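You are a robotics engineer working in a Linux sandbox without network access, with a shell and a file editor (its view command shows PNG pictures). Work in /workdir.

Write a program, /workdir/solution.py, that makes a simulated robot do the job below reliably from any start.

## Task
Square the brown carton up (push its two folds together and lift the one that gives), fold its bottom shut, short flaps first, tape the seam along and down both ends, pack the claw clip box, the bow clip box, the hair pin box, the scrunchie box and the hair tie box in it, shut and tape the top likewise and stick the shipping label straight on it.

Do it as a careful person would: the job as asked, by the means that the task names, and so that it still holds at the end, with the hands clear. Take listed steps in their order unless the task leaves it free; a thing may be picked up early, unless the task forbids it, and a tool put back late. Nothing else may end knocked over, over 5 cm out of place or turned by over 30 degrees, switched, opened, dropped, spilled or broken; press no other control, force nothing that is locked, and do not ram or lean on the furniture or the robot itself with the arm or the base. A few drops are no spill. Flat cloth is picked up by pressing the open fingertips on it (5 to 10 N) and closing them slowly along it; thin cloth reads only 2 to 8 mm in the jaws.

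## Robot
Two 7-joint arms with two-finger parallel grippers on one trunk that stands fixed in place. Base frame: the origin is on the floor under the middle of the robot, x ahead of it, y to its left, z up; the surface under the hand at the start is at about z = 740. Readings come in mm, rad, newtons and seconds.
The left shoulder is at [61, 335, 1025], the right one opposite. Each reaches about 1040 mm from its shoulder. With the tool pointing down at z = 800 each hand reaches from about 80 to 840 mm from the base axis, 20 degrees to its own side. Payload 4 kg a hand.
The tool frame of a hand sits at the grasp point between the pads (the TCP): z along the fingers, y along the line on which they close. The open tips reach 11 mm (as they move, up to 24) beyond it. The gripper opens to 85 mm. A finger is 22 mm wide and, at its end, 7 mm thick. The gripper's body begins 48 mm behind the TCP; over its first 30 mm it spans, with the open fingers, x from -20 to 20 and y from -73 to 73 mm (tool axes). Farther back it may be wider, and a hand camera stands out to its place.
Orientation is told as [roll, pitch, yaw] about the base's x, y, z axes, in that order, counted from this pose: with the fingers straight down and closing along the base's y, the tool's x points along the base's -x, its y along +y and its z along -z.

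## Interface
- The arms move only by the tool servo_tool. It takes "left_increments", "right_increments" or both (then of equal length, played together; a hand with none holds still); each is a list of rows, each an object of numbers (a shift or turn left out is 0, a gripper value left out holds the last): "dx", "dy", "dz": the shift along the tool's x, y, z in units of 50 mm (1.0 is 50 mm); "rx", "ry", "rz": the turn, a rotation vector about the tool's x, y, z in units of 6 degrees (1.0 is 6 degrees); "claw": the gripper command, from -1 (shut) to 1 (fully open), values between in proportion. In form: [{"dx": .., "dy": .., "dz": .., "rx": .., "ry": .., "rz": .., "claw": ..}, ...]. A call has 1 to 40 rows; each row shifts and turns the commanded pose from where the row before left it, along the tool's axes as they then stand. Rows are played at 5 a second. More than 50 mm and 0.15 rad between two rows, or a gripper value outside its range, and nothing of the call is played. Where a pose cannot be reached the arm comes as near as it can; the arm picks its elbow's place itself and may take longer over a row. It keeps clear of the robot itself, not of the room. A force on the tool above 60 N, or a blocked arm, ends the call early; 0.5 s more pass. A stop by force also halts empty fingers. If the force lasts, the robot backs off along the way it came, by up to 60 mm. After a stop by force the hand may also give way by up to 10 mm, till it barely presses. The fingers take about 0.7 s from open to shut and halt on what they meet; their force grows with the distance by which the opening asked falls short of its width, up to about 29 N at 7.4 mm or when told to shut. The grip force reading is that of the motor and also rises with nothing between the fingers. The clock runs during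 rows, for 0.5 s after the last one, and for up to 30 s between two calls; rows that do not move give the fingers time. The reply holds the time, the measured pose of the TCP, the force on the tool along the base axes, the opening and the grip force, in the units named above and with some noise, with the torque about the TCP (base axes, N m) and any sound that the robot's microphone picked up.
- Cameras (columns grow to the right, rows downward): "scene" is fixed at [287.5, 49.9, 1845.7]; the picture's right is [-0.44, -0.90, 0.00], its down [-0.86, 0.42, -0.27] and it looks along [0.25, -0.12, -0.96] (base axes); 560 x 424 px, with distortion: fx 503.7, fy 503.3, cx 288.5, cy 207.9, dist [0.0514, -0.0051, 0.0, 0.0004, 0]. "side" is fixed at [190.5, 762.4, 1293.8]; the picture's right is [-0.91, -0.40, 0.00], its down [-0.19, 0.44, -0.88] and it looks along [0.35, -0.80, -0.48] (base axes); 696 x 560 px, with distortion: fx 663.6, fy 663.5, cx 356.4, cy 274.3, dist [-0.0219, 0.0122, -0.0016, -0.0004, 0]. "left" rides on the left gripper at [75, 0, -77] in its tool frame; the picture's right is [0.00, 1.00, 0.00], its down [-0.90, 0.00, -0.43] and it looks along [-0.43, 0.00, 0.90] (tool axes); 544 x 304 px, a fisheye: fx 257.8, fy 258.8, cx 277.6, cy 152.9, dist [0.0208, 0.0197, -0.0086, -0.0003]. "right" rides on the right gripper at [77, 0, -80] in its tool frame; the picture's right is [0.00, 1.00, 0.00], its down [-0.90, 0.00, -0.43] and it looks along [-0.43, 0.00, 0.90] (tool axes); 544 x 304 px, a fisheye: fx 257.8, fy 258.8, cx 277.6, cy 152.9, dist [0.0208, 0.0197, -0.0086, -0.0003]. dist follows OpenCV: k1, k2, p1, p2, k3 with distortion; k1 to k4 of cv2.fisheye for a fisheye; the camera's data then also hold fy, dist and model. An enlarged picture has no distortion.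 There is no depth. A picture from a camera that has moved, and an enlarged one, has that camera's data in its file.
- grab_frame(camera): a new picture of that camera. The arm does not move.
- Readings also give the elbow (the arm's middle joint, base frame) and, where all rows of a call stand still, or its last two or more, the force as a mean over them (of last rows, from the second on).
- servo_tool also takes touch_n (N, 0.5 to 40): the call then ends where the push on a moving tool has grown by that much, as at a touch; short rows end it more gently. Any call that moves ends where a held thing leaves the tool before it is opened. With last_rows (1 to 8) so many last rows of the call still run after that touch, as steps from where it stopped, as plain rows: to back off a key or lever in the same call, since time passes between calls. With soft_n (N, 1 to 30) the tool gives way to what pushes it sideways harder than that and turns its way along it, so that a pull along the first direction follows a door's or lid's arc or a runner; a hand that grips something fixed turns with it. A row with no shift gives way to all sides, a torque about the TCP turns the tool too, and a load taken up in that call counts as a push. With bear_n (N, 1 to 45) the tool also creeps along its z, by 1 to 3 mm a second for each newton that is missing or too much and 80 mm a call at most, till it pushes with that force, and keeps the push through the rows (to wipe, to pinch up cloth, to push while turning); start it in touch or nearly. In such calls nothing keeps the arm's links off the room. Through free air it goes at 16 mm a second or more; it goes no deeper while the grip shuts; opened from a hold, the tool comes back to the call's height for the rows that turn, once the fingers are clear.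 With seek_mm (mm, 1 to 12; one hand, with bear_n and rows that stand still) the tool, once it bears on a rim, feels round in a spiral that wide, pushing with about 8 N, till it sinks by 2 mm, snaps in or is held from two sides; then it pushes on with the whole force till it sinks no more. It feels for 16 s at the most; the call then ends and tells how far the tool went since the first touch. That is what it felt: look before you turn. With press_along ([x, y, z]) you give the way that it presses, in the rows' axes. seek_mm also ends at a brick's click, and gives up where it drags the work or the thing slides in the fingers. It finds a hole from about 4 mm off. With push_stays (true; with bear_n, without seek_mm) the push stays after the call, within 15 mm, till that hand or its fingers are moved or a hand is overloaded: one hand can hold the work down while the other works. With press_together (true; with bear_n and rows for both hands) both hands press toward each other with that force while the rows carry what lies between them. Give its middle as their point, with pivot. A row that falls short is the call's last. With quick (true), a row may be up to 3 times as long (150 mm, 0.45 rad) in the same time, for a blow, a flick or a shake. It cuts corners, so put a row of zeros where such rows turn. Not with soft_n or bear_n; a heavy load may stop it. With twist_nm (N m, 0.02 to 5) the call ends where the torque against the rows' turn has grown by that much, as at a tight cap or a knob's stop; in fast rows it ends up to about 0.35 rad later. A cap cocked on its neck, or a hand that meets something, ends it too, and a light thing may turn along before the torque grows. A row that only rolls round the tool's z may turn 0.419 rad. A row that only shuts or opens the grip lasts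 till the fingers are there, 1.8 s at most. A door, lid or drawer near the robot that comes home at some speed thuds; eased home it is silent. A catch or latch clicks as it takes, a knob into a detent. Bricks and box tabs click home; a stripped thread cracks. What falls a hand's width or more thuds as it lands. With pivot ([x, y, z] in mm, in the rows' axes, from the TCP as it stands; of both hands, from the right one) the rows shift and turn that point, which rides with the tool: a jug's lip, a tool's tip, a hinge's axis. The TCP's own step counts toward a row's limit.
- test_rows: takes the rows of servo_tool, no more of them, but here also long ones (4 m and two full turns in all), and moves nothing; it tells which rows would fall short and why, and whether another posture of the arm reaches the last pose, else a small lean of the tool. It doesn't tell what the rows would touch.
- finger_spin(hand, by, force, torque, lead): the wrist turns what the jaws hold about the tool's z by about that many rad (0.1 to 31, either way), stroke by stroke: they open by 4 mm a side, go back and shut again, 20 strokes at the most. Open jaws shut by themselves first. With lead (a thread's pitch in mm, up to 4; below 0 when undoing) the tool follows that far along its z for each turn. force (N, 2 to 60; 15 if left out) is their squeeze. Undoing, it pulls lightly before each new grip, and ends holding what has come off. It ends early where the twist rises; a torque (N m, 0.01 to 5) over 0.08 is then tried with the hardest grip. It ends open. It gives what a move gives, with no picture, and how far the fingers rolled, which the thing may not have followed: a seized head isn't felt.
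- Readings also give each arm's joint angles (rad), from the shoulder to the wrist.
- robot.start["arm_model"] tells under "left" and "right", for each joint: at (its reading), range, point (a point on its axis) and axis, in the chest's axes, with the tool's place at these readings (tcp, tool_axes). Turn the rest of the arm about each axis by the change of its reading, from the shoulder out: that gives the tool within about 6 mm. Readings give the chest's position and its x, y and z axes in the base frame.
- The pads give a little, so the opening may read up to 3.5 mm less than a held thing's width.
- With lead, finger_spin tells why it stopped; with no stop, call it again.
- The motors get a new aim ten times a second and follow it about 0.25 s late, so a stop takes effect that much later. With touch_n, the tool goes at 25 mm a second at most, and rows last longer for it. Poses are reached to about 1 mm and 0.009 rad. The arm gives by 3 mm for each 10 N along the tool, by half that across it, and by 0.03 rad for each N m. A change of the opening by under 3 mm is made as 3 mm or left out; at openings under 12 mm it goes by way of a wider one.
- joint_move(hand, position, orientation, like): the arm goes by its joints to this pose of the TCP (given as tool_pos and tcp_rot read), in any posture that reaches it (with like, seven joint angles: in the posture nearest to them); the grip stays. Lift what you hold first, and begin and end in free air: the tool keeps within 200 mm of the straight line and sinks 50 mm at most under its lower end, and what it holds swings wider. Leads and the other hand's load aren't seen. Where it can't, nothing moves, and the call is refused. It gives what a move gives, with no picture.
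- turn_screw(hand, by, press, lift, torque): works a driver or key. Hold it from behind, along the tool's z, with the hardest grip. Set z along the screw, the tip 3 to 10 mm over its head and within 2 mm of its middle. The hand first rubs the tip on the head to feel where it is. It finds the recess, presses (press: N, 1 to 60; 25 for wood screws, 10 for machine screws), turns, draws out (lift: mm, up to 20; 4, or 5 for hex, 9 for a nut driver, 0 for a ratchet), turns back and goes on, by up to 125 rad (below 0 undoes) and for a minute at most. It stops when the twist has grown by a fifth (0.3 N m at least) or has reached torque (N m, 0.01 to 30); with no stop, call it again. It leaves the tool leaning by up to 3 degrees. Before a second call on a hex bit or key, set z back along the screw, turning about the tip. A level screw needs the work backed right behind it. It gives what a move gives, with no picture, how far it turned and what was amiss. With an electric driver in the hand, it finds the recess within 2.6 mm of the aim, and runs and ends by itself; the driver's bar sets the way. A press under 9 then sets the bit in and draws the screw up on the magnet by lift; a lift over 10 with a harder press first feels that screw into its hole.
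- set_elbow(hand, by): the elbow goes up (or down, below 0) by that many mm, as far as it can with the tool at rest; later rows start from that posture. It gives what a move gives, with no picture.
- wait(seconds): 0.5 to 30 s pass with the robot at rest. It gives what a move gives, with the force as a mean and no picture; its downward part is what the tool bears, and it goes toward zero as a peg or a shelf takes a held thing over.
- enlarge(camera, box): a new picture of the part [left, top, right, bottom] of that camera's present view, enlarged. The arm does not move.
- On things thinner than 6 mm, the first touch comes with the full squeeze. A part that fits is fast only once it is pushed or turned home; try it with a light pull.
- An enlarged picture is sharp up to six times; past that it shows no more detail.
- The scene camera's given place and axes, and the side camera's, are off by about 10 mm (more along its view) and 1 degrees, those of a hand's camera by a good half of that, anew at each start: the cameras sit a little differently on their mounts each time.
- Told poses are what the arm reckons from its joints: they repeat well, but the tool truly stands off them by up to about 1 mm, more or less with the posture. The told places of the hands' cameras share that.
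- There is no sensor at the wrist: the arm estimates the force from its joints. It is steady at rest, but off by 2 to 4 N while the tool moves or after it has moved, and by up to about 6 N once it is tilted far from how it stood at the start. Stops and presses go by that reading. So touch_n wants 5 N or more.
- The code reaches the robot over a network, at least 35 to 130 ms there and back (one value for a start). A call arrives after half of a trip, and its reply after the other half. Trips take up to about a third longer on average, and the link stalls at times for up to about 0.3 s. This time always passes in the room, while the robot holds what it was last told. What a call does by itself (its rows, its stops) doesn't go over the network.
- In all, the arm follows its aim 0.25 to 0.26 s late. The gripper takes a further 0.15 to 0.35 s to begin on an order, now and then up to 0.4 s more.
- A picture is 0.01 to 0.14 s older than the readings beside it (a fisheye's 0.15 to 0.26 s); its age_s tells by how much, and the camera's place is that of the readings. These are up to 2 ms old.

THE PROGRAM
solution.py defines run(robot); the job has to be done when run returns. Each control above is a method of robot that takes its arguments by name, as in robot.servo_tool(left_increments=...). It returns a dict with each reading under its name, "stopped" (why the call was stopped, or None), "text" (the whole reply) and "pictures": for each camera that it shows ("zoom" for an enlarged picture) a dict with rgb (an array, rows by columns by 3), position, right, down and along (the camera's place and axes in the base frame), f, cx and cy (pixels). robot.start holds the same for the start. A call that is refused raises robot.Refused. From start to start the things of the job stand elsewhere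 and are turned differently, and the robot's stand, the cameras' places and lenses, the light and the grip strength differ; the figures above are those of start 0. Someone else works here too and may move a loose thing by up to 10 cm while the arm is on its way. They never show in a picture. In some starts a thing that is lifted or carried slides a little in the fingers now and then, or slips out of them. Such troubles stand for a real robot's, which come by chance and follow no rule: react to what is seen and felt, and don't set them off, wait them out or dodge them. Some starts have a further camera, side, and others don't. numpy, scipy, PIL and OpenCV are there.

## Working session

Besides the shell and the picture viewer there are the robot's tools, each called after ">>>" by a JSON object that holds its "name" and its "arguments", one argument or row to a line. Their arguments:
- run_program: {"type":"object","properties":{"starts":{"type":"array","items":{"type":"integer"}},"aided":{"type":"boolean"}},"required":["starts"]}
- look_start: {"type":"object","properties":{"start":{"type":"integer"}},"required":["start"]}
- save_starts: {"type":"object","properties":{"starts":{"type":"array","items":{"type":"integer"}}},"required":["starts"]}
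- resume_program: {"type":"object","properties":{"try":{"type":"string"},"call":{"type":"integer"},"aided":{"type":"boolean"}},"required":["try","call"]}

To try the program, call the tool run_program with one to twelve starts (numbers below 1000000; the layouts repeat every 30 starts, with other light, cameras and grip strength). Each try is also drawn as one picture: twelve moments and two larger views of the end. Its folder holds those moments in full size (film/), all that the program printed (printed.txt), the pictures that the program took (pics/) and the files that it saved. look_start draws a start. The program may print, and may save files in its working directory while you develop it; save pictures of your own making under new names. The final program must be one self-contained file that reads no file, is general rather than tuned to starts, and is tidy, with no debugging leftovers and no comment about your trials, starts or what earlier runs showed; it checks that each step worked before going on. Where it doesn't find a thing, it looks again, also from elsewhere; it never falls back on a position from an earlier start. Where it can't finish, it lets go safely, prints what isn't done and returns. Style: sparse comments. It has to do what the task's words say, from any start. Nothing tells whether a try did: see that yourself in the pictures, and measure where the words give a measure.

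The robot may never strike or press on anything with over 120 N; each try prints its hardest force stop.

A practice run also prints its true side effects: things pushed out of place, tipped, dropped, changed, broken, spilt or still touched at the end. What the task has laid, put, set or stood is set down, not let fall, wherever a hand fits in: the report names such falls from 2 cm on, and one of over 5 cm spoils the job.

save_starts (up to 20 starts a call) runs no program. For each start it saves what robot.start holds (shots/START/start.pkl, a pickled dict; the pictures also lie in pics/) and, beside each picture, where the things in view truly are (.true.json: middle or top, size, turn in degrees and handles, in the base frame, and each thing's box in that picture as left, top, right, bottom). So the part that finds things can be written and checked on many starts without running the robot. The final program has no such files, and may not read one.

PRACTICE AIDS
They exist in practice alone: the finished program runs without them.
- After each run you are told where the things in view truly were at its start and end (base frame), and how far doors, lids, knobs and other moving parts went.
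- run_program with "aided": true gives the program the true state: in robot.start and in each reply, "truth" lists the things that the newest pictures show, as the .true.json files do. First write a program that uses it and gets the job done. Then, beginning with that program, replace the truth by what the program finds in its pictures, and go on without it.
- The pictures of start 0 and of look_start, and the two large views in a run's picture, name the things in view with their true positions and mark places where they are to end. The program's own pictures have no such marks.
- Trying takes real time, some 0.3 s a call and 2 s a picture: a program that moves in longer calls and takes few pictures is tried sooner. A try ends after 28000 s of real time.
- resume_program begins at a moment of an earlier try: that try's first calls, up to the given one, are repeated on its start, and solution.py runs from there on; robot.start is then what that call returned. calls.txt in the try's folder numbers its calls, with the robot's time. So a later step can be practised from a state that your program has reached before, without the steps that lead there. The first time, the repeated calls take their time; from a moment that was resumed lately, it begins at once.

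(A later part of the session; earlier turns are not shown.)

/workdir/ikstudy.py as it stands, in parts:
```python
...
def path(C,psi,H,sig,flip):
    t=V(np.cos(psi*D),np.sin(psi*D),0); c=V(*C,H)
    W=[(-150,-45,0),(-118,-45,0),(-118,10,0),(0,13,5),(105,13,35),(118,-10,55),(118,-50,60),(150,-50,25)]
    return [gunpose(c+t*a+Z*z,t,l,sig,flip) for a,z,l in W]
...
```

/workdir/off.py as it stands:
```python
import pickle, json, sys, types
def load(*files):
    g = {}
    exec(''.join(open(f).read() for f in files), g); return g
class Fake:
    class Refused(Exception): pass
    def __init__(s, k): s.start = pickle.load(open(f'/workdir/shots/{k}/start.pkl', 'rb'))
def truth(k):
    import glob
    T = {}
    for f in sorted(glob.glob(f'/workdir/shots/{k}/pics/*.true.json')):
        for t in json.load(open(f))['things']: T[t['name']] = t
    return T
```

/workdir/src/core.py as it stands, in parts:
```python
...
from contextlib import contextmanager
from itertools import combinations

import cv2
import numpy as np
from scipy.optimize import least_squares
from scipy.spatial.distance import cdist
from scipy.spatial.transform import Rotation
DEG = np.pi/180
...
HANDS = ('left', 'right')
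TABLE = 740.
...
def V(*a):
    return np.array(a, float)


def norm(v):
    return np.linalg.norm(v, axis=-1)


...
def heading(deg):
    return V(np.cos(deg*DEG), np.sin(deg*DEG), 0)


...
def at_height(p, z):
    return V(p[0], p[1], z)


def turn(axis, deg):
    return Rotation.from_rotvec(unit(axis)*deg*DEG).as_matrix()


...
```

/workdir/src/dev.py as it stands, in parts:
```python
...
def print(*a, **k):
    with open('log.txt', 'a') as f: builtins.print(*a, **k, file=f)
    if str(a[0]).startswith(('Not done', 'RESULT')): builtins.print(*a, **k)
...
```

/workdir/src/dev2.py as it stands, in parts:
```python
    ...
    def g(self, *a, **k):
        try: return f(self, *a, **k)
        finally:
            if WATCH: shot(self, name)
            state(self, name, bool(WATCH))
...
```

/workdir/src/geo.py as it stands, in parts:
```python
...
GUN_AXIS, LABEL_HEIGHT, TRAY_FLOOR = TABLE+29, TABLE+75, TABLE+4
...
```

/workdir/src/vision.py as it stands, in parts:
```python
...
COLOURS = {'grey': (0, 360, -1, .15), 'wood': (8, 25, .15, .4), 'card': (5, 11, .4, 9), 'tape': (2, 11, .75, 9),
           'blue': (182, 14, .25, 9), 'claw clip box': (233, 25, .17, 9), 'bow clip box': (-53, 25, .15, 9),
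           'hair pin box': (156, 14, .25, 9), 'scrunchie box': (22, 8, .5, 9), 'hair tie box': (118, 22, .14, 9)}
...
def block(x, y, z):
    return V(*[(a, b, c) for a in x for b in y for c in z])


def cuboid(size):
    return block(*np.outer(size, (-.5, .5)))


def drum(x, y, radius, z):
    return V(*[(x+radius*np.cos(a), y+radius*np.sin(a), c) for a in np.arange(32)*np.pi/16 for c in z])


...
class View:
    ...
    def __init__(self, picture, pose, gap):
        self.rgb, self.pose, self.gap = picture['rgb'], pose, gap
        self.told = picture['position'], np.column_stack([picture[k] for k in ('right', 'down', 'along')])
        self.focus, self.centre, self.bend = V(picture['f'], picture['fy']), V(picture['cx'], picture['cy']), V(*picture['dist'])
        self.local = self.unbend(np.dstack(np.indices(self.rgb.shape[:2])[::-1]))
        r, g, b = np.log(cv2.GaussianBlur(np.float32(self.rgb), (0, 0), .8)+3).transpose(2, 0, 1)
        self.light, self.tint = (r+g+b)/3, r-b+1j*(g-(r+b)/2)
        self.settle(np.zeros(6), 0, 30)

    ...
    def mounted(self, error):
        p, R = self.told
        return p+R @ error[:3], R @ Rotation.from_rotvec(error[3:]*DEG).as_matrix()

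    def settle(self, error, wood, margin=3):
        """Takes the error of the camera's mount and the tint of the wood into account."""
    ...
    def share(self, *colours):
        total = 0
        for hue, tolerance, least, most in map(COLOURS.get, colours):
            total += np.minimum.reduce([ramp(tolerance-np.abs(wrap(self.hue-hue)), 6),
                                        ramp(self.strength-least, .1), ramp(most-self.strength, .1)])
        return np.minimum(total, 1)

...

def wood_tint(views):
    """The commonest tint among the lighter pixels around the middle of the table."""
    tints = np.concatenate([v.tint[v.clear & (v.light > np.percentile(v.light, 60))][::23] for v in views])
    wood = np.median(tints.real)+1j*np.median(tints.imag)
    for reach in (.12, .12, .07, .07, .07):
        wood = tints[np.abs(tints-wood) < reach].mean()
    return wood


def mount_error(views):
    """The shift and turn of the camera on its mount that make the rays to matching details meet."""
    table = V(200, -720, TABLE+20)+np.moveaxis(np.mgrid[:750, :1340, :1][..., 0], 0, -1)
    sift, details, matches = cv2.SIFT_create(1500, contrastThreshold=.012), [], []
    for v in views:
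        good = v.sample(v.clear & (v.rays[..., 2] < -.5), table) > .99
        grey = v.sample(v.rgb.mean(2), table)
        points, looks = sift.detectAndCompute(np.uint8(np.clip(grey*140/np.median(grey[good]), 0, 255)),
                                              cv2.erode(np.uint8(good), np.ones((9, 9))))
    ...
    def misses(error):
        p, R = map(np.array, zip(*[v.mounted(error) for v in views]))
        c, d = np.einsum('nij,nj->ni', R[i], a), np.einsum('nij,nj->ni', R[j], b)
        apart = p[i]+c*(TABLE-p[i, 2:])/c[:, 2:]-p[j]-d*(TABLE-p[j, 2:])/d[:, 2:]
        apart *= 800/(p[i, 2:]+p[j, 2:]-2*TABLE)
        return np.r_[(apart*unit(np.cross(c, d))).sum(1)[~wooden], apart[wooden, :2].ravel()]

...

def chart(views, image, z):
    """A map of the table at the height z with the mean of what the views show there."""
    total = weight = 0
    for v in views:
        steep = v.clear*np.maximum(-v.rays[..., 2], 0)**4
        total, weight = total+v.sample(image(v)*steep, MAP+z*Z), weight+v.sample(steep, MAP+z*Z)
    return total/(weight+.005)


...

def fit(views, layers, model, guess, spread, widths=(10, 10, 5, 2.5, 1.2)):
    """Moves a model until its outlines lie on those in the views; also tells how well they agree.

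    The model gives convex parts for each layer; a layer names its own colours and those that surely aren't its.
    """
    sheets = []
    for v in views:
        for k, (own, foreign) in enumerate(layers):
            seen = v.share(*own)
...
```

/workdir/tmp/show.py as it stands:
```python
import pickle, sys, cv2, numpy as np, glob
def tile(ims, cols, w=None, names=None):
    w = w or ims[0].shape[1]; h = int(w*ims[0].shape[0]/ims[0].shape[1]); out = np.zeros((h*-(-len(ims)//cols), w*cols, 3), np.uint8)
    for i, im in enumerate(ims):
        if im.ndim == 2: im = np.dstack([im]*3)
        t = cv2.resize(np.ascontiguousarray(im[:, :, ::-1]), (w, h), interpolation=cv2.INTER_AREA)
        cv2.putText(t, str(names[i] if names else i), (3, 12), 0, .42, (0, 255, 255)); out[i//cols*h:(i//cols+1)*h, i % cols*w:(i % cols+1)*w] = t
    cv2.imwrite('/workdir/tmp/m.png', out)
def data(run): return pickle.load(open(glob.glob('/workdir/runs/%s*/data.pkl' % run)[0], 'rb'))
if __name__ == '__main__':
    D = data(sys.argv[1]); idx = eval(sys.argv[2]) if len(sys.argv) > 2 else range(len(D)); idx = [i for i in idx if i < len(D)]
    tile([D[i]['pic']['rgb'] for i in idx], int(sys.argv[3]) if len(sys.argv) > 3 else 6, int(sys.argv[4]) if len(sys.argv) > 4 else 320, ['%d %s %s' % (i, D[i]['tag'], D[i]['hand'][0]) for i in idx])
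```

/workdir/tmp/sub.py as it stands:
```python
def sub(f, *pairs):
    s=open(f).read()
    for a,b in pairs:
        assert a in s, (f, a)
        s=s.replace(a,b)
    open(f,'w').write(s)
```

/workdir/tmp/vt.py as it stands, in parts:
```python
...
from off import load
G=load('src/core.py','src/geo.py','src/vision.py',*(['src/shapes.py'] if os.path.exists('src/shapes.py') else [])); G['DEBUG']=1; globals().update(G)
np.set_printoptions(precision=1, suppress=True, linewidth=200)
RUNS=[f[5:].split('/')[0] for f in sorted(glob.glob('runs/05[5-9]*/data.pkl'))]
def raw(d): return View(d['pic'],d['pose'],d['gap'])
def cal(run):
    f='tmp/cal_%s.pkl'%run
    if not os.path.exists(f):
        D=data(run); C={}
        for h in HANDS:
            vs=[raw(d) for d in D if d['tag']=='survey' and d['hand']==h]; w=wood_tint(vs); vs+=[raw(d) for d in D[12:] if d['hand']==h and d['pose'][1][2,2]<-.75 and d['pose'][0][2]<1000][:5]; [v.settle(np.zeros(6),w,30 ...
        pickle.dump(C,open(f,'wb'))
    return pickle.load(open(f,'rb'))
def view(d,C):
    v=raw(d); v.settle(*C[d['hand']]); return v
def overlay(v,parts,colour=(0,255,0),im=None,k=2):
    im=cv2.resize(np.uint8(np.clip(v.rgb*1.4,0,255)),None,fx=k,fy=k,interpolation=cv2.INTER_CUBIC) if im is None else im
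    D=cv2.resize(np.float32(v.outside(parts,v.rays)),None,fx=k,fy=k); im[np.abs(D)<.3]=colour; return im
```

View /workdir/tmp/m.png

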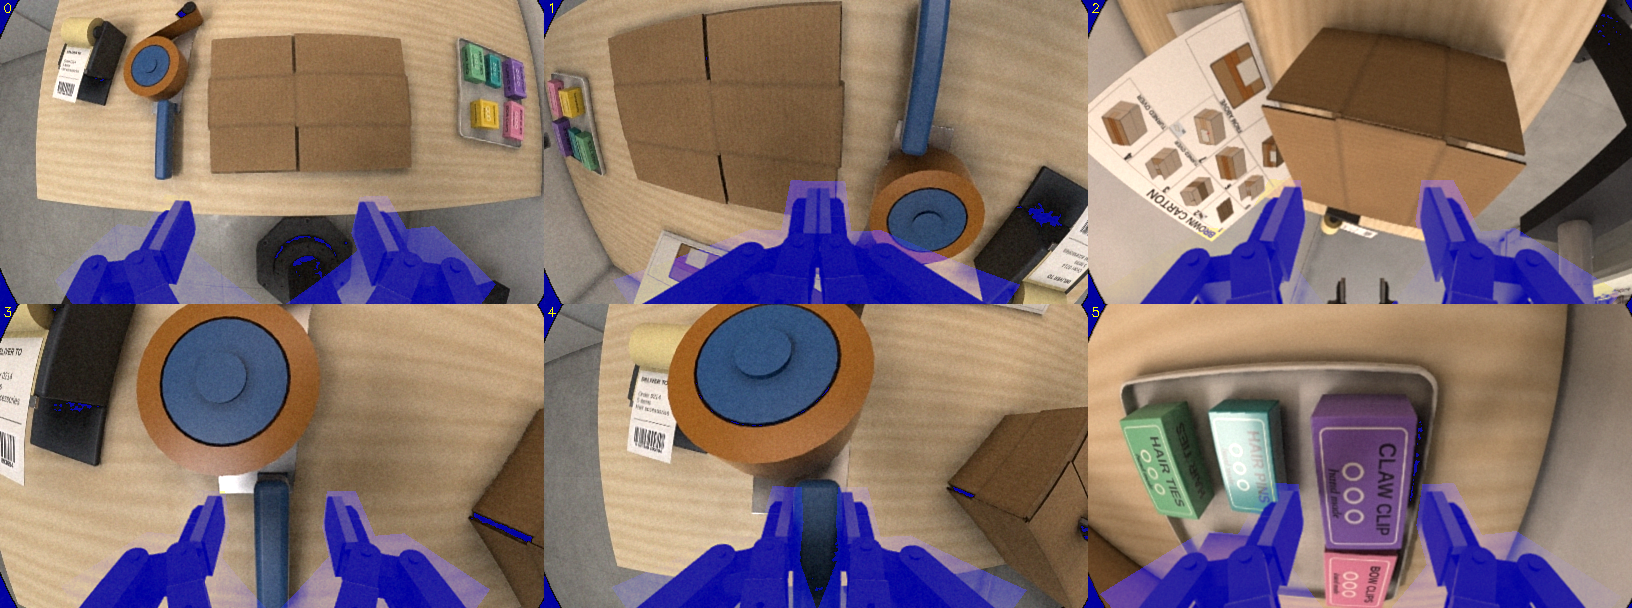

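```bash
cd /workdir && sed -i "s/    if DEBUG: print.*/    if DEBUG: DBG.update(locals())/" src/vision.py && sed -i "s/G\['DEBUG'\]=1;/G['DEBUG']=1; G['DBG']={};/" tmp/vt.py && cat > tmp/v2.py <<'EOF'
from vt import *
for run,h in (('059_start32','right'),('055_start0','left')):
    D=data(run); vs=[raw(d) for d in D if d['tag']=='survey' and d['hand']==h]; w=wood_tint(vs); [v.settle(np.zeros(6),w,30) for v in vs]
    e=mount_error(vs); misses=DBG['misses']; wd=DBG['wooden']; i,j=DBG['i'][~wd],DBG['j'][~wd]; m=misses(e)[:(~wd).sum()]
    print(e, np.histogram(m,(-1e3,-25,-10,-5,-2.5,-1,-.5,0,.5,1,2.5,5,10,25,1e3))[0])
    a,b=DBG['a'][~wd],DBG['b'][~wd]; print('same pixel',(norm(a-b)<.05).sum())
    for p in combinations(range(6),2):
        k=(i==p[0])&(j==p[1]); print(p,k.sum(),np.percentile(m[k],(10,30,50,70,90)) if k.any() else '',end=' ')
    print()
    x=e.copy()
    for s in (8,4,2,1,.5): x=least_squares(lambda e: np.r_[misses(e), e/V(6,6,6,.7,.7,.7)], x, loss='cauchy', f_scale=s, x_scale=(5,5,5,1,1,1)).x; print(s,x,(np.abs(misses(x))<1).sum())
EOF
python3 tmp/v2.py
```

```text
[-0.4 -1.  -0.8  0.3  0.7 -2.7] [ 38  12   8  26  48  65 109 171  56  52  27  17  30  95]
same pixel 1
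(0, 1) 50 [-1.5 -0.6  0.2  1.5 75.9] (0, 2) 45 [-2.7 -0.5 -0.   0.9  3.9] (0, 3) 24 [-2.  -0.6  0.1  0.7  9.2] (0, 4) 108 [-0.1  0.   0.1  0.2  0.2] (0, 5) 75 [-3.8 -0.8  0.   1.   5.6] (1, 2) 47 [-62.6   0.2   0.5   0.9  11.7] (1, 3) 28 [-2.5  0.3  2.4 28.  76.5] (1, 4) 89 [-4.2 -0.9  0.1  1.8 51.9] (1, 5) 40 [-23.   -0.4   0.6  23.6  90.6] (2, 3) 27 [-14.6   0.2   1.3  10.6  70.4] (2, 4) 77 [-1.8 -0.5  0.4  2.6 90.2] (2, 5) 39 [-1.7 -0.6 -0.3  7.  68.5] (3, 4) 25 [-2.5 -0.9 -0.5  0.7  1.9] (3, 5) 22 [-85.3  -2.2  -0.3   0.4   7.7] (4, 5) 58 [-3.3 -0.3  0.2  0.8 90.7] 
8 [ 0.1 -1.1  1.5  0.3  0.6 -1.7] 531
4 [-0.2 -1.1 -2.1  0.3  0.6 -2.3] 543
2 [-0.3 -1.  -3.3  0.3  0.6 -2.5] 547
1 [-0.4 -0.9 -3.   0.3  0.7 -2.6] 548
0.5 [-0.5 -0.9 -2.1  0.4  0.7 -2.7] 547
[ 2.6  5.5 -0.9 -0.1  0.3 -1. ] [48 16 20 24 38 35 56 43 37 33 14  8  9 28]
same pixel 5
(0, 1) 43 [-1.1 -0.4 -0.1  0.8  6.1] (0, 2) 31 [-5.2 -1.5 -0.9 -0.5  1.4] (0, 3) 36 [-14.9  -1.8  -0.2   0.9   3.5] (0, 4) 36 [-0.9 -0.3  0.2  0.7  3.4] (0, 5) 26 [-27.6  -1.    0.1   0.6  39.3] (1, 2) 18 [-40.3  -8.8  -1.2   0.1  35.7] (1, 3) 13 [-81.4 -46.6  -8.9  -1.    3.4] (1, 4) 51 [-40.9  -1.8  -0.4   0.5   1.2] (1, 5) 24 [-77.5  -1.5  -0.1   1.1  26.4] (2, 3) 29 [-56.8 -10.5  -3.2   0.3  36.4] (2, 4) 22 [-18.   -1.4  -0.4   0.5  15.1] (2, 5) 18 [-70.4 -20.3  -0.2   3.8  90. ] (3, 4) 11 [-0.8 -0.3  0.2  1.2  7.4] (3, 5) 22 [-63.5 -11.9  -0.9  -0.1   1.5] (4, 5) 29 [-3.6 -0.4  0.1  0.7  1.4] 
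8 [ 0.1  2.1 -5.8 -0.6  0.7 -3. ] 323
4 [ 0.8  2.6 -4.9 -0.5  0.5 -2.4] 334
2 [ 2.   4.7 -5.3 -0.2  0.4 -1.5] 351
1 [ 2.6  5.6 -4.5 -0.1  0.3 -1. ] 355
0.5 [ 3.1  6.3 -2.   0.   0.2 -0.7] 351
```

```bash
cd /workdir && cat > tmp/ed9.py <<'EOF'
from sub import sub
import re
s=open('src/vision.py').read()
a=s.index('def mount_error'); b=s.index('def chart'); open('src/calib_sift.py','w').write(s[a:b]); s=s[:a]+s[b:]
a=s.index('def fit(')
s=s[:a]+'''def fit(views, layers, model, guess, spread, widths=(10, 10, 5, 2.5, 1.2), warp=None):
    """Moves a model until its outlines lie on those in the views; also tells how well they agree.

    The model gives convex parts for each layer; a layer names its own colours and those that surely aren't its.
    """
    sheets = []
    for v in views:
        for k, (own, foreign) in enumerate(layers):
            seen = v.share(*own)
            sheets.append((v, k, seen, v.clear & (seen+v.share(*foreign) > .6)))

    def outside(x, all_rays):
        parts = model(x)
        return [v.outside(warp(x, v, parts[k]) if warp else parts[k], rays) for (v, k, _, _), rays in zip(sheets, all_rays)]

    def near_outlines(x, width):
        step, picked = max(1, int(width/2)), []
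        thinned, size = np.s_[::step, ::step], 2*int(2.5*width/step)+1
        for (v, _, seen, known), far in zip(sheets, outside(x, [s[0].rays[thinned] for s in sheets])):
            band = (cv2.morphologyEx(np.uint8(far < .7), cv2.MORPH_GRADIENT, np.ones((size, size))) > 0) & known[thinned]
            skip = band.sum()//1500+1
            picked.append((v.rays[thinned][band][::skip], seen[thinned][band][::skip], np.full(band.sum(), step*skip**.5)[::skip]))
        rays, seen, weights = zip(*picked)
        return rays, np.concatenate(seen), np.concatenate(weights)

    def misfit(x, rays, seen, width):
        return .5-.5*np.tanh(np.concatenate(outside(x, rays))/width)-seen

    x = guess = V(*guess)
    for width in widths:
        rays, seen, weights = near_outlines(x, width)
        for _ in range(4):
            costs = V(*[np.r_[misfit(y, rays, seen, width)*weights/(3*width**.5), (y-guess)/spread] for y in [x, *(x+.05*np.eye(len(x)))]])
            x = x-np.linalg.lstsq((costs[1:]-costs[0]).T/.05, costs[0], rcond=None)[0]
    wrong = np.abs(misfit(x, *near_outlines(x, 2)[:2], .5))
    return x, 1-(wrong.sum()+20)/(len(wrong)+40)
'''
open('src/vision.py','w').write(s)
sub('src/core.py', ("from itertools import combinations\n", ""), ("from scipy.optimize import least_squares\n", ""))
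EOF
PYTHONPATH=tmp python3 tmp/ed9.py; cat > src/shapes.py <<'EOF'


ANY = tuple(COLOURS)
CARD = [(('card',), ANY)]


def carton_parts(place, yaw, roll, shear, flaps):
    """Flaps are the angles of the short and of the long pair on the side that is being worked on."""
    side, walls, parts = V(np.cos(shear*DEG), 0, np.sin(shear*DEG)), [], []
    bottom, top = (flaps, (0,)*4) if roll < 180 else ((90,)*4, flaps)
    for k, sign in enumerate((-1, 1, -1, 1)):
        along, half, hinge = (side, 73.5, 41.5) if k < 2 else (X, 105, 45.5)
        out = sign*(np.cross(Y, side) if k < 2 else Z)
        middle = sign*105*X+1.75*out if k < 2 else sign*73.5*side+3.25*out
        walls.append(middle+cuboid((2*half, 2*hinge, 3.5)) @ V(along, Y, out))
        for end, angle in ((-Y, bottom[k]*DEG), (Y, top[k]*DEG)):
            c, s = np.cos(angle), np.sin(angle)
            parts.append(middle+hinge*end+(cuboid((2*half-FLAP_GAP, 76, 3.5))+38*Y) @ V(along, c*end-s*out, s*end+c*out))
    height = {90: 121, 270: 47.5}.get(roll, 5+73.5*side[2])
    R = turn(Z, yaw) @ turn(X, -roll)
    return [at_height(place, TABLE+height)+part @ R.T for part in [np.concatenate(walls)]+parts]


FLAP_GAP = 3


def flat_carton(x):
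    return [carton_parts(x, x[2], 0, 0, (0,)*4)]


def remounted(x, view, parts):
    """Where the parts seem to be to a camera that sits differently on its mount."""
    p, R = view.mounted(x[3:])
    return [view.place+(part-p) @ R @ view.axes.T for part in parts]
EOF
cat > tmp/ed9.py <<'EOF'
from sub import sub
s=open('tmp/vt.py').read(); a=s.index('def cal('); b=s.index('def view(')
s=s[:a]+'''def flat_truth(T):
    c=T['brown carton']; return V(*(V(*c['centre'])+73.5*heading(c['yaw']))[:2],c['yaw'])
def cal(run, show=False):
    f='tmp/cal_%s.pkl'%run
    if not os.path.exists(f):
        D=data(run); C={}; x0=flat_truth(D[11]['truth'])
        for h in HANDS:
            vs=[raw(d) for d in D if d['tag']=='survey' and d['hand']==h]; w=wood_tint(vs)
            vs+=[raw(d) for d in D[12:15] if d['hand']==h and np.abs(flat_truth(d['truth'])-x0).max()<.1 and 'brown carton' in d['seen']]
            [v.settle(np.zeros(6),w,25) for v in vs]
            x,q=fit(vs,CARD,flat_carton,np.r_[x0+(8,-9,3),np.zeros(6)],V(99,99,99,8,8,12,.8,.8,.8),warp=remounted); C[h]=x[3:],w
            if show: print(len(vs),x[:3]-x0,x[3:],'%.3f'%q,end=' | ')
        pickle.dump(C,open(f,'wb'))
    return pickle.load(open(f,'rb'))
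'''+s[b:]
open('tmp/vt.py','w').write(s)
EOF
PYTHONPATH=tmp python3 tmp/ed9.py; rm tmp/cal_*; cat > tmp/v1.py <<'EOF'
from vt import *
for run in RUNS:
    t=time.time(); cal(run,True); print(run,'%.0fs'%(time.time()-t))
D=data('059_start41'); C=cal('059_start41'); ims=[]
for i in (0,7,13,14):
    v=view(D[i],C); x,q=fit([v],CARD,flat_carton,flat_truth(D[i]['truth']),V(99,99,99)); print(x-flat_truth(D[i]['truth']),q); ims.append(overlay(v,flat_carton(x)[0]))
tile(ims,2,950)
EOF
python3 tmp/v1.py
```

```text
7 [ 0.3  0.1 -0.1] [  6.9   3.1 -17.6  -0.4  -0.3  -0.1] 0.947 | 6 [-1.1 -1.7 -0.5] [ 5.5  3.1 11.3 -0.9  0.6  0. ] 0.957 | 055_start0 3s
7 [-0.2 -2.1 -0.2] [ 0.6 -5.6 -3.  -0.5 -0.6  0.7] 0.952 | 6 [ 1.  -0.9 -1. ] [ 0.2 -3.  -4.8 -0.1 -0.2  0.4] 0.960 | 056_start61 3s
8 [-0.8 -1.9  0.5] [ 8.6 -1.2 -8.3 -0.4 -0.9 -0. ] 0.952 | 6 [ 36.2 -42.   -8.6] [-32.6  11.7 145.5   4.3   4.6  -0.1] 0.525 | 056_start62 3s
6 [-0.2 -2.2  0.4] [ 2.5 -4.1 -2.   0.  -0.5  0.1] 0.950 | 6 [ 2.  -2.5 -0. ] [ 0.5 -2.   5.5  0.   0.6  0.1] 0.956 | 056_start64 3s
7 [ 0.8 -1.6 -0.1] [ 6.2  2.1 -0.9 -0.2 -1.  -0.3] 0.953 | 6 [-1.3 -2.  -0.3] [ 3.2  2.6 -0.6  0.6 -0.2  0.1] 0.958 | 056_start67 3s
8 [ 0.5 -2.6 -0.1] [-1.9  4.7 -1.9 -0.3 -0.4 -0.3] 0.946 | 7 [ 0.9 -3.3  0.3] [ 1.3  0.1 -6.7 -0.2 -0.3 -0.4] 0.953 | 059_start31 3s
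6 [ 0.8 -1.7  0.8] [ 4.7 -2.4  1.1 -0.4 -0.5 -0.2] 0.946 | 6 [-0.1 -0.9  0.5] [ 3.1 -3.  12.3  0.   0.1 -0.2] 0.950 | 059_start32 3s
7 [ 1.  -1.2  0.6] [ 2.8 -4.6 -8.9 -0.3 -1.   0.3] 0.957 | 6 [ 1.9 -3.2  0.3] [ 1.5  7.3  6.9 -0.1 -0.1  0.2] 0.958 | 059_start33 3s
8 [ 0.7 -4.9 -0. ] [ 4.4 -2.7  0.5 -0.4 -0.2  0.3] 0.944 | 7 [-1.5 -2.3  0.2] [ 1.5  0.1 -0.9  0.  -0.3 -0.1] 0.955 | 059_start38 3s
8 [ 1.  -1.5 -0.4] [  0.9  -2.3 -13.1   0.5   0.1  -0.2] 0.942 | 7 [ 0.2 -1.9 -0.5] [ 0.3  2.1  4.7  0.   0.4 -0.1] 0.950 | 059_start41 4s
7 [ 1.3 -2.   0.6] [ 5.1 -3.4 -3.  -0.3 -0.6 -0.3] 0.955 | 6 [ 1.7 -1.3 -0.2] [ 9.9 -2.8 -0.9 -0.2 -0.4  0.5] 0.961 | 059_start45 3s
7 [ 1.6 -3.7  0.6] [-1.6  2.  -5.9 -0.9 -0.2 -0.2] 0.951 | 6 [ 3.  -1.1  0.3] [ 3.7 -7.5  2.1 -0.3  0.4  0.1] 0.954 | 059_start51 3s
7 [ 1.  -1.4  0.4] [ 6.3  1.5 -9.4 -0.3 -0.6  0.2] 0.951 | 6 [-1.6 -4.2  0.8] [ 1.3  1.7 -7.6  0.  -0.2 -0.1] 0.945 | 059_start58 3s
[ 0.9 -1.4 -0.5] 0.92191496410155
[ 0.2 -1.7 -0.4] 0.9543941266650231
[ 1.  -0.7 -0.4] 0.9173460411723713
[-0.5 -2.7 -0.5] 0.9222707788377568
```

View /workdir/tmp/m.png

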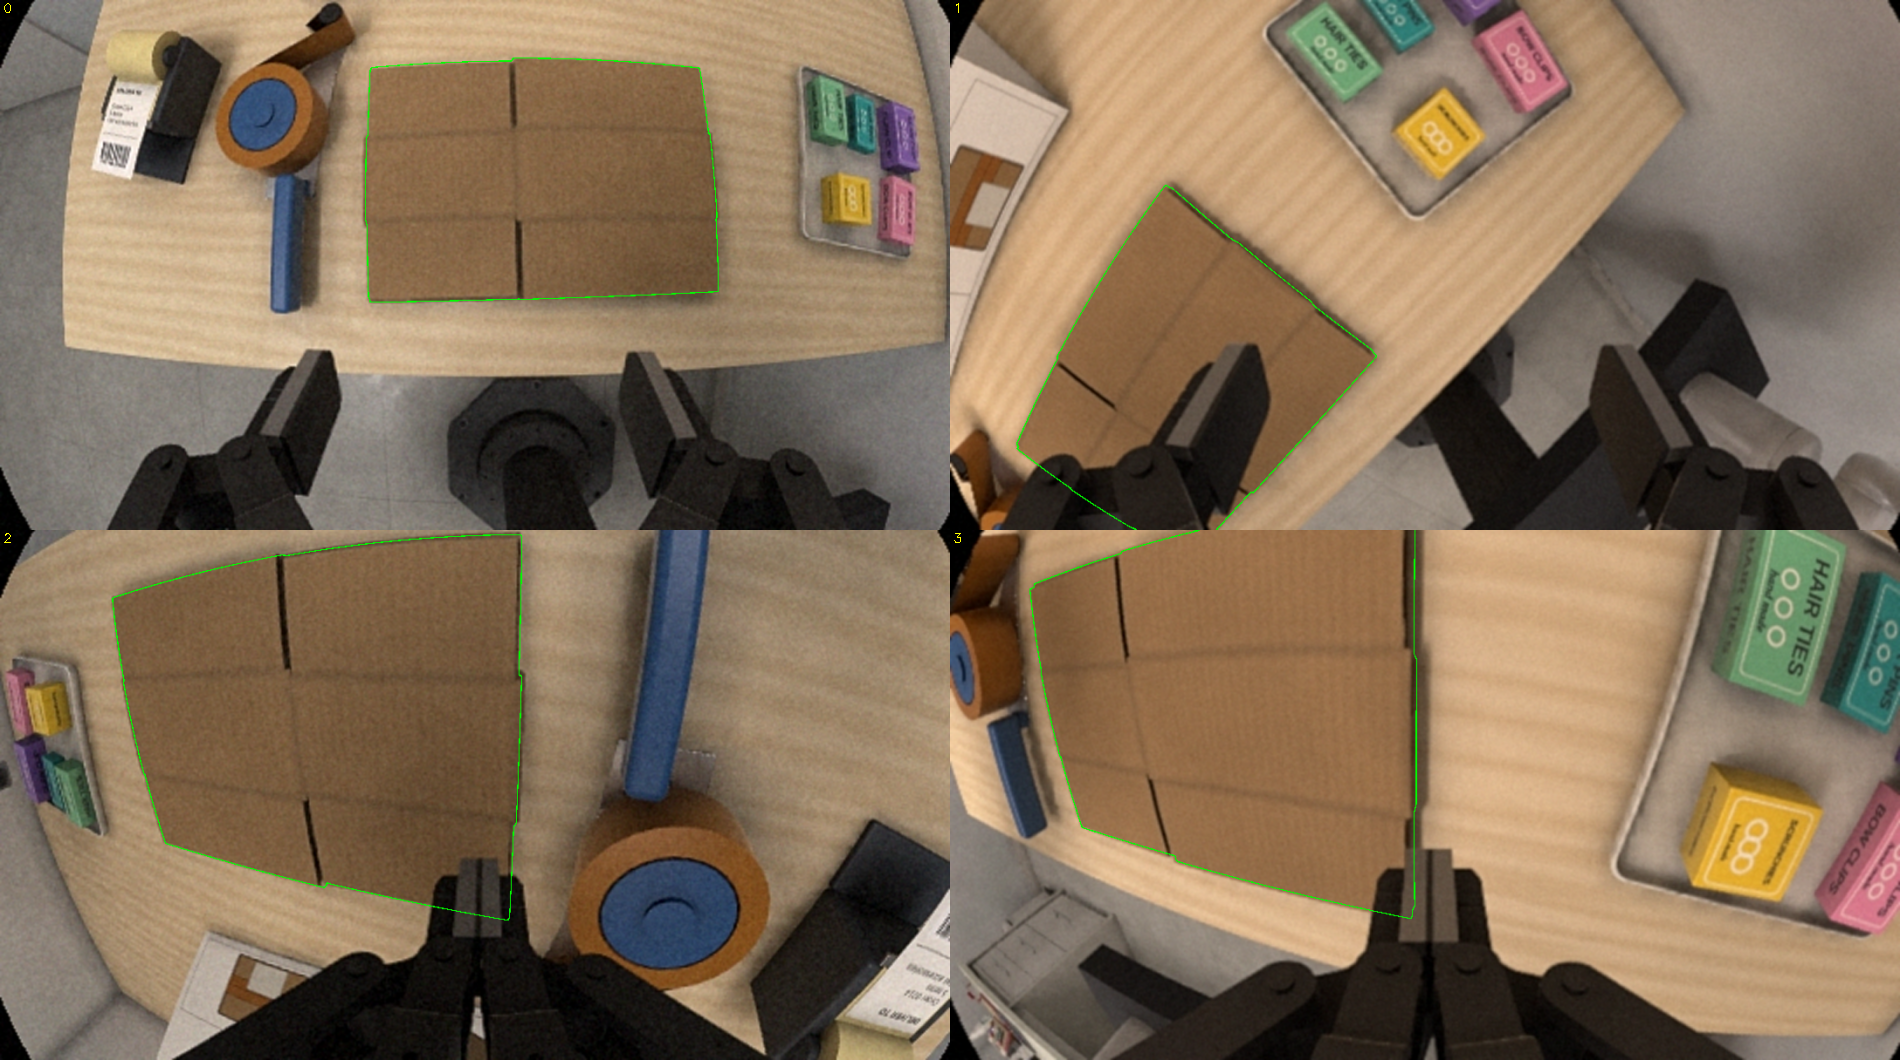

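```bash
cd /workdir && cat > tmp/v2.py <<'EOF'
from vt import *
acc={}
for run in RUNS:
    T=data(run)[11]['truth']; c=T['brown carton']; R=turn(Z,c['yaw']); o=V(*c['centre'])*(1,1,0)
    for n,t in T.items():
        if n.startswith('brown carton') and 'inside' not in n:
            acc.setdefault(n,[]).append(np.r_[(V(*t['centre'])-o)@R,(V(*t.get('pivot',t['centre']))-o)@R,t.get('now',0)])
for n,a in acc.items(): print(n[13:],len(a),np.mean(a,0))
run='056_start62'; D=data(run); C=cal(run); ims=[]
for d in D[6:12]:
    v=raw(d); v.settle(np.zeros(6),C['right'][1],25); im=v.rgb.copy(); im[v.share('card')>.5,2]=200; ims.append(overlay(v,flat_carton(flat_truth(d['truth']))[0],im=im,k=1))
tile(ims,3)
EOF
python3 tmp/v2.py
```

```text
 13 [  0.   0. 742.   0.   0. 742.   0.]
left wall 13 [-30.1  -0.1 748.   44.9   0.1 749.    2. ]
left bottom flap 13 [-30.  -79.9 748.  -30.1 -41.8 748.    0. ]
left top flap 13 [-30.3  80.  748.  -30.3  41.7 748.    0. ]
front bottom flap 13 [ -0.1 -83.7 742.   -0.  -45.6 742.    0. ]
front top flap 13 [ -0.3  83.8 742.   -0.2  45.5 742.    0. ]
right top flap 7 [179.9  80.2 744.  179.9  41.9 744.    0. ]
back wall 13 [149.9   0.5 751.  254.8   0.4 749.  178. ]
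back bottom flap 13 [150.  -83.7 751.  149.8 -45.6 751.    0. ]
right wall 7 [180.1  -0.  744.  105.    0.1 743.    2. ]
right bottom flap 11 [179.9 -79.7 744.  179.9 -41.6 744.    0. ]
back top flap 13 [149.6  84.  751.  149.6  45.9 751.    0. ]
```

View /workdir/tmp/m.png

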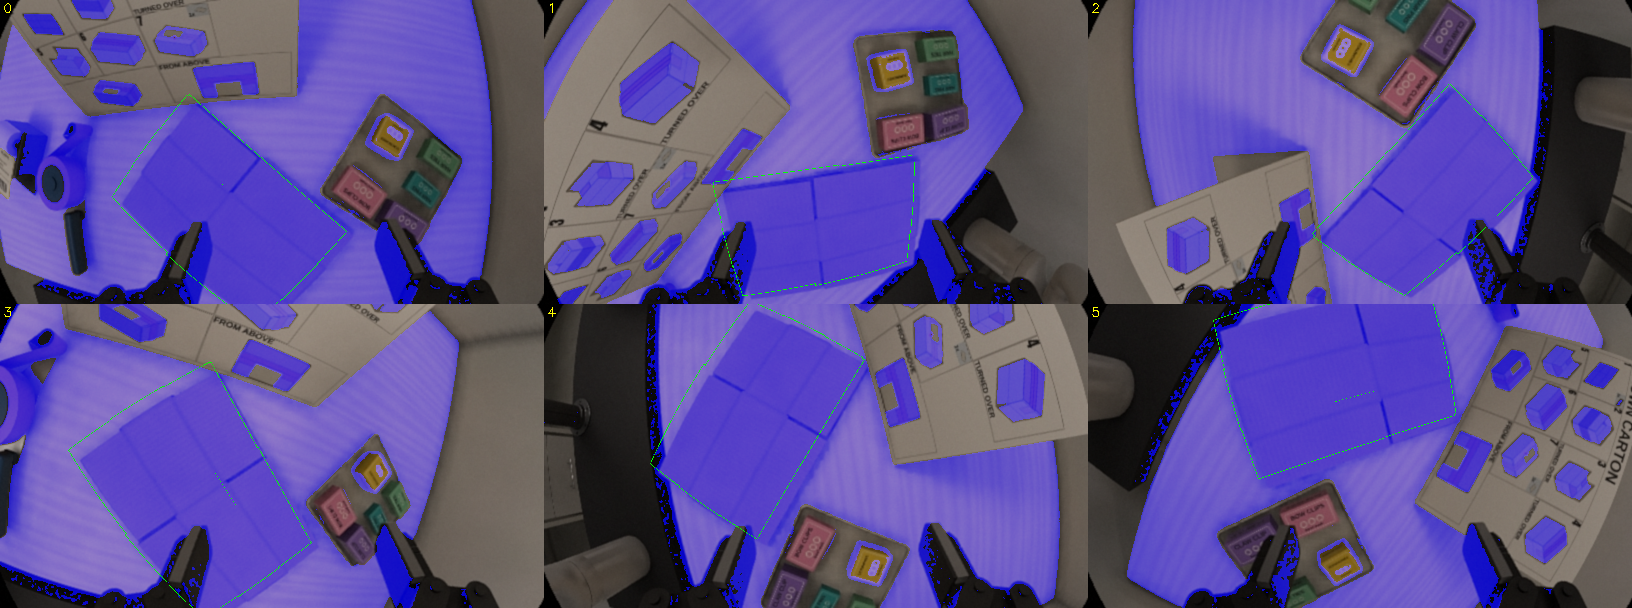

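```bash
cd /workdir && cat > tmp/ed9.py <<'EOF'
from sub import sub
s=open('src/vision.py').read(); a=s.index('def wood_tint'); b=s.index('def chart')
s=s[:a]+'''def wood_tint(views):
    """Of the three commonest tints, which are grey, wood and card, the middle one."""
    tints = np.concatenate([v.tint[v.clear & (v.light > np.percentile(v.light, 40))][::41] for v in views])
    wood = max(np.arange(0, .7, .02), key=lambda s: np.prod([np.sum(np.abs(tints.real-s-d) < .06) for d in (-.28, 0, .25)], dtype=float))
    tints = tints[np.abs(tints.real-wood) < .08]
    return np.median(tints.real)+1j*np.median(tints.imag)


'''+s[b:]
open('src/vision.py','w').write(s)
sub('src/shapes.py', ("(side, 73.5, 41.5)", "(side, 75, 41.7)"), ("sign*105*X+1.75*out if k < 2 else sign*73.5*side+3.25*out", "sign*(105*X if k < 2 else 75*side)+1.75*out"),
 ("5+73.5*side[2]", "3.5+75*side[2]"), ("carton_parts(x, x[2], 0, 0,", "carton_parts(x, x[2], 0, 2,"), ("76, 3.5))+38*Y", "FLAP_LEN[0], 3.5))+FLAP_LEN[0]/2*Y"), ("2*half-FLAP_GAP", "2*half-FLAP_GAP[k//2]"), ("FLAP_GAP = 3", "FLAP_GAP, FLAP_LEN = [3, 3], [76.3]"), ("cuboid((2*half, 2*hinge", "cuboid((2*half+FLAP_GAP[2], 2*hinge"), ("[3, 3]", "[3, 3, 0]"))
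sub('tmp/vt.py', ("+73.5*heading", "+75*heading"))
EOF
PYTHONPATH=tmp python3 tmp/ed9.py; rm tmp/cal_*; cat > tmp/v2.py <<'EOF'
from vt import *
def model(x):
    FLAP_GAP[:]=x[9:12]; FLAP_LEN[0]=x[12]; return flat_carton(x)
def wp(x,v,p): return remounted(x[:9],v,p)
out=[]
for run in ('059_start41','059_start31','059_start38','059_start51','059_start58','059_start33'):
    D=data(run); x0=flat_truth(D[11]['truth'])
    for h in HANDS:
        vs=[raw(d) for d in D if d['tag']=='survey' and d['hand']==h]; w=wood_tint(vs)
        vs+=[raw(d) for d in D[12:15] if d['hand']==h and np.abs(flat_truth(d['truth'])-x0).max()<.1 and 'brown carton' in d['seen']]
        [v.settle(np.zeros(6),w,25) for v in vs]
        x,q=fit(vs,CARD,model,np.r_[x0,np.zeros(6),3,3,0,76],V(99,99,99,8,8,12,.8,.8,.8,3,3,3,3),warp=wp)
        print(len(vs),x[:3]-x0,x[3:9],x[9:],'%.3f'%q); out.append(np.r_[x[:3]-x0,x[3:]])
print(np.mean(out,0))
EOF
python3 tmp/v2.py
```

```text
8 [ 0.6  0.7 -0.3] [  2.8  -2.  -13.6   0.5  -0.2  -0.4] [ 6.8  6.1  0.9 75.2] 0.961
7 [ 1.6 -1.1 -0.9] [ 1.2  1.4  4.6 -0.1  0.4  0.2] [ 5.7  5.9  0.9 75.4] 0.963
8 [ 0.  -1.5 -0.1] [-3.8  4.5 -3.8 -0.4 -0.2 -0.2] [ 5.7  5.8  1.9 75.9] 0.967
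7 [ 0.3 -0.9  0.3] [ 1.2  0.1 -8.  -0.2 -0.3 -0.5] [ 4.   6.1  2.8 75.6] 0.968
8 [ 0.8 -3.4 -0.2] [ 2.7 -2.4 -1.3 -0.4 -0.   0.5] [ 5.2  6.   1.6 75.6] 0.970
7 [-0.6 -0.8  0. ] [ 1.4 -0.6 -1.4 -0.1 -0.3 -0.1] [ 6.   6.7  1.  75.5] 0.971
7 [ 0.6 -2.6  0.5] [-1.2  1.4 -8.3 -1.  -0.2 -0.2] [ 5.6  6.   1.1 75.6] 0.967
6 [1.7 1.7 0.1] [ 6.3 -6.2  0.2 -0.1  0.1  0.3] [ 3.   5.8  2.6 75.7] 0.964
7 [ 1.4 -0.3  0.4] [  5.1   0.7 -12.3  -0.4  -0.4   0.3] [ 5.5  5.4  2.  76.2] 0.969
6 [-0.1 -1.1  0.7] [  1.8   0.6 -10.1  -0.2  -0.3  -0. ] [ 3.4  5.5  2.2 75.9] 0.949
7 [ 0.8 -0.3  0.5] [ 1.7 -4.5 -9.7 -0.4 -0.8  0.3] [ 5.8  5.9  1.1 75.6] 0.974
6 [ 2.2 -0.7  0.2] [ 2.7  7.6  4.4 -0.1 -0.2  0.3] [ 3.5  4.8  2.4 75.8] 0.969
[ 0.8 -0.9  0.1  1.8  0.  -4.9 -0.2 -0.2  0.1  5.   5.8  1.7 75.7]
```

```bash
cd /workdir && cat > tmp/ed9.py <<'EOF'
from sub import sub
sub('src/shapes.py', ("FLAP_LEN[0], 3.5))+FLAP_LEN[0]/2*Y", "75.7, 3.5))+37.85*Y"), ("2*half-FLAP_GAP[k//2]", "2*half-6"), ("FLAP_GAP, FLAP_LEN = [3, 3, 0], [76.3]\n\n\n", ""), ("2*half+FLAP_GAP[2]", "2*half+1.7"))
sub('src/vision.py', ("        r, g, b = np.log", "        self.shares = {}\n        r, g, b = np.log"))
EOF
PYTHONPATH=tmp python3 tmp/ed9.py; sed -i '/self.shares = {}/d' src/vision.py; rm -f tmp/cal_*; cat > tmp/v2.py <<'EOF'
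from vt import *
LAY=[(('blue',),('wood','tape')),(('blue','tape'),('wood',))]
def model(x):
    R=turn(Z,x[2]); o=V(x[0],x[1],GUN_AXIS)
    handle=block((-237.5+x[3],-237.5+x[4]),(30-x[5],30+x[5]),(-x[6],x[6]))
    roll=drum(-237.5+x[7],30+x[8],x[9],(x[10],x[11])); hub=drum(-237.5+x[7],30+x[8],x[12],(x[13],))
    return [[o+p@R.T for p in l] for l in ([handle,hub],[handle,roll])]
out=[]; ims=[]
for run in ('059_start41','059_start33','059_start51','059_start58'):
    D=data(run); C=cal(run); k=[i for i,d in enumerate(D) if d['tag']=='see_gun'][0]; g=D[k]['truth']['blue tape gun']
    idx=[i for i in (0,2,3,13,15) if D[i]['truth']['blue tape gun']['centre']==g['centre']]+[k,k+1]; vs=[view(D[i],C) for i in idx]
    x0=np.r_[(V(*g['handles'][0])+turn(Z,g['yaw'])@V(237.5,-30,0))[:2],g['yaw'],-60,66,11,17,129,28,54,-24,24,37,25]
    x,q=fit(vs,LAY,model,x0,np.r_[.5,.5,.3,[5]*11],(3,3,1.5,1.2)); print(x[:3]-x0[:3],x[3:],q); out.append(x)
    if len(ims)<6: ims+=[overlay(v,model(x)[0],(255,0,0),overlay(v,model(x)[1],k=3),k=3) for v in vs[-3:]]
print(np.mean(out,0)[3:]); tile(ims[1:3]+ims[3:5],2,950)
EOF
python3 tmp/v2.py
```

```text
[ 0.1 -0.3 -0.2] [-59.5  71.6  11.   13.9 131.5  27.2  54.  -23.   25.1  37.4  23.2] 0.9554760742482095
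[ 0.1 -0.5  0. ] [-58.5  70.3  10.9  14.5 130.4  25.9  53.2 -23.5  28.3  36.8  25.6] 0.9562779136554066
[-0.1 -1.1  0.4] [-57.6  70.7  10.9  16.1 132.8  25.1  52.7 -21.5  27.3  36.2  28. ] 0.9141187734250349
[ 0.1 -0.5  0. ] [-57.2  72.7  10.8  14.6 132.6  26.3  53.2 -20.6  27.5  36.8  26.8] 0.923437163868818
[-58.2  71.3  10.9  14.8 131.8  26.1  53.3 -22.1  27.1  36.8  25.9]
```

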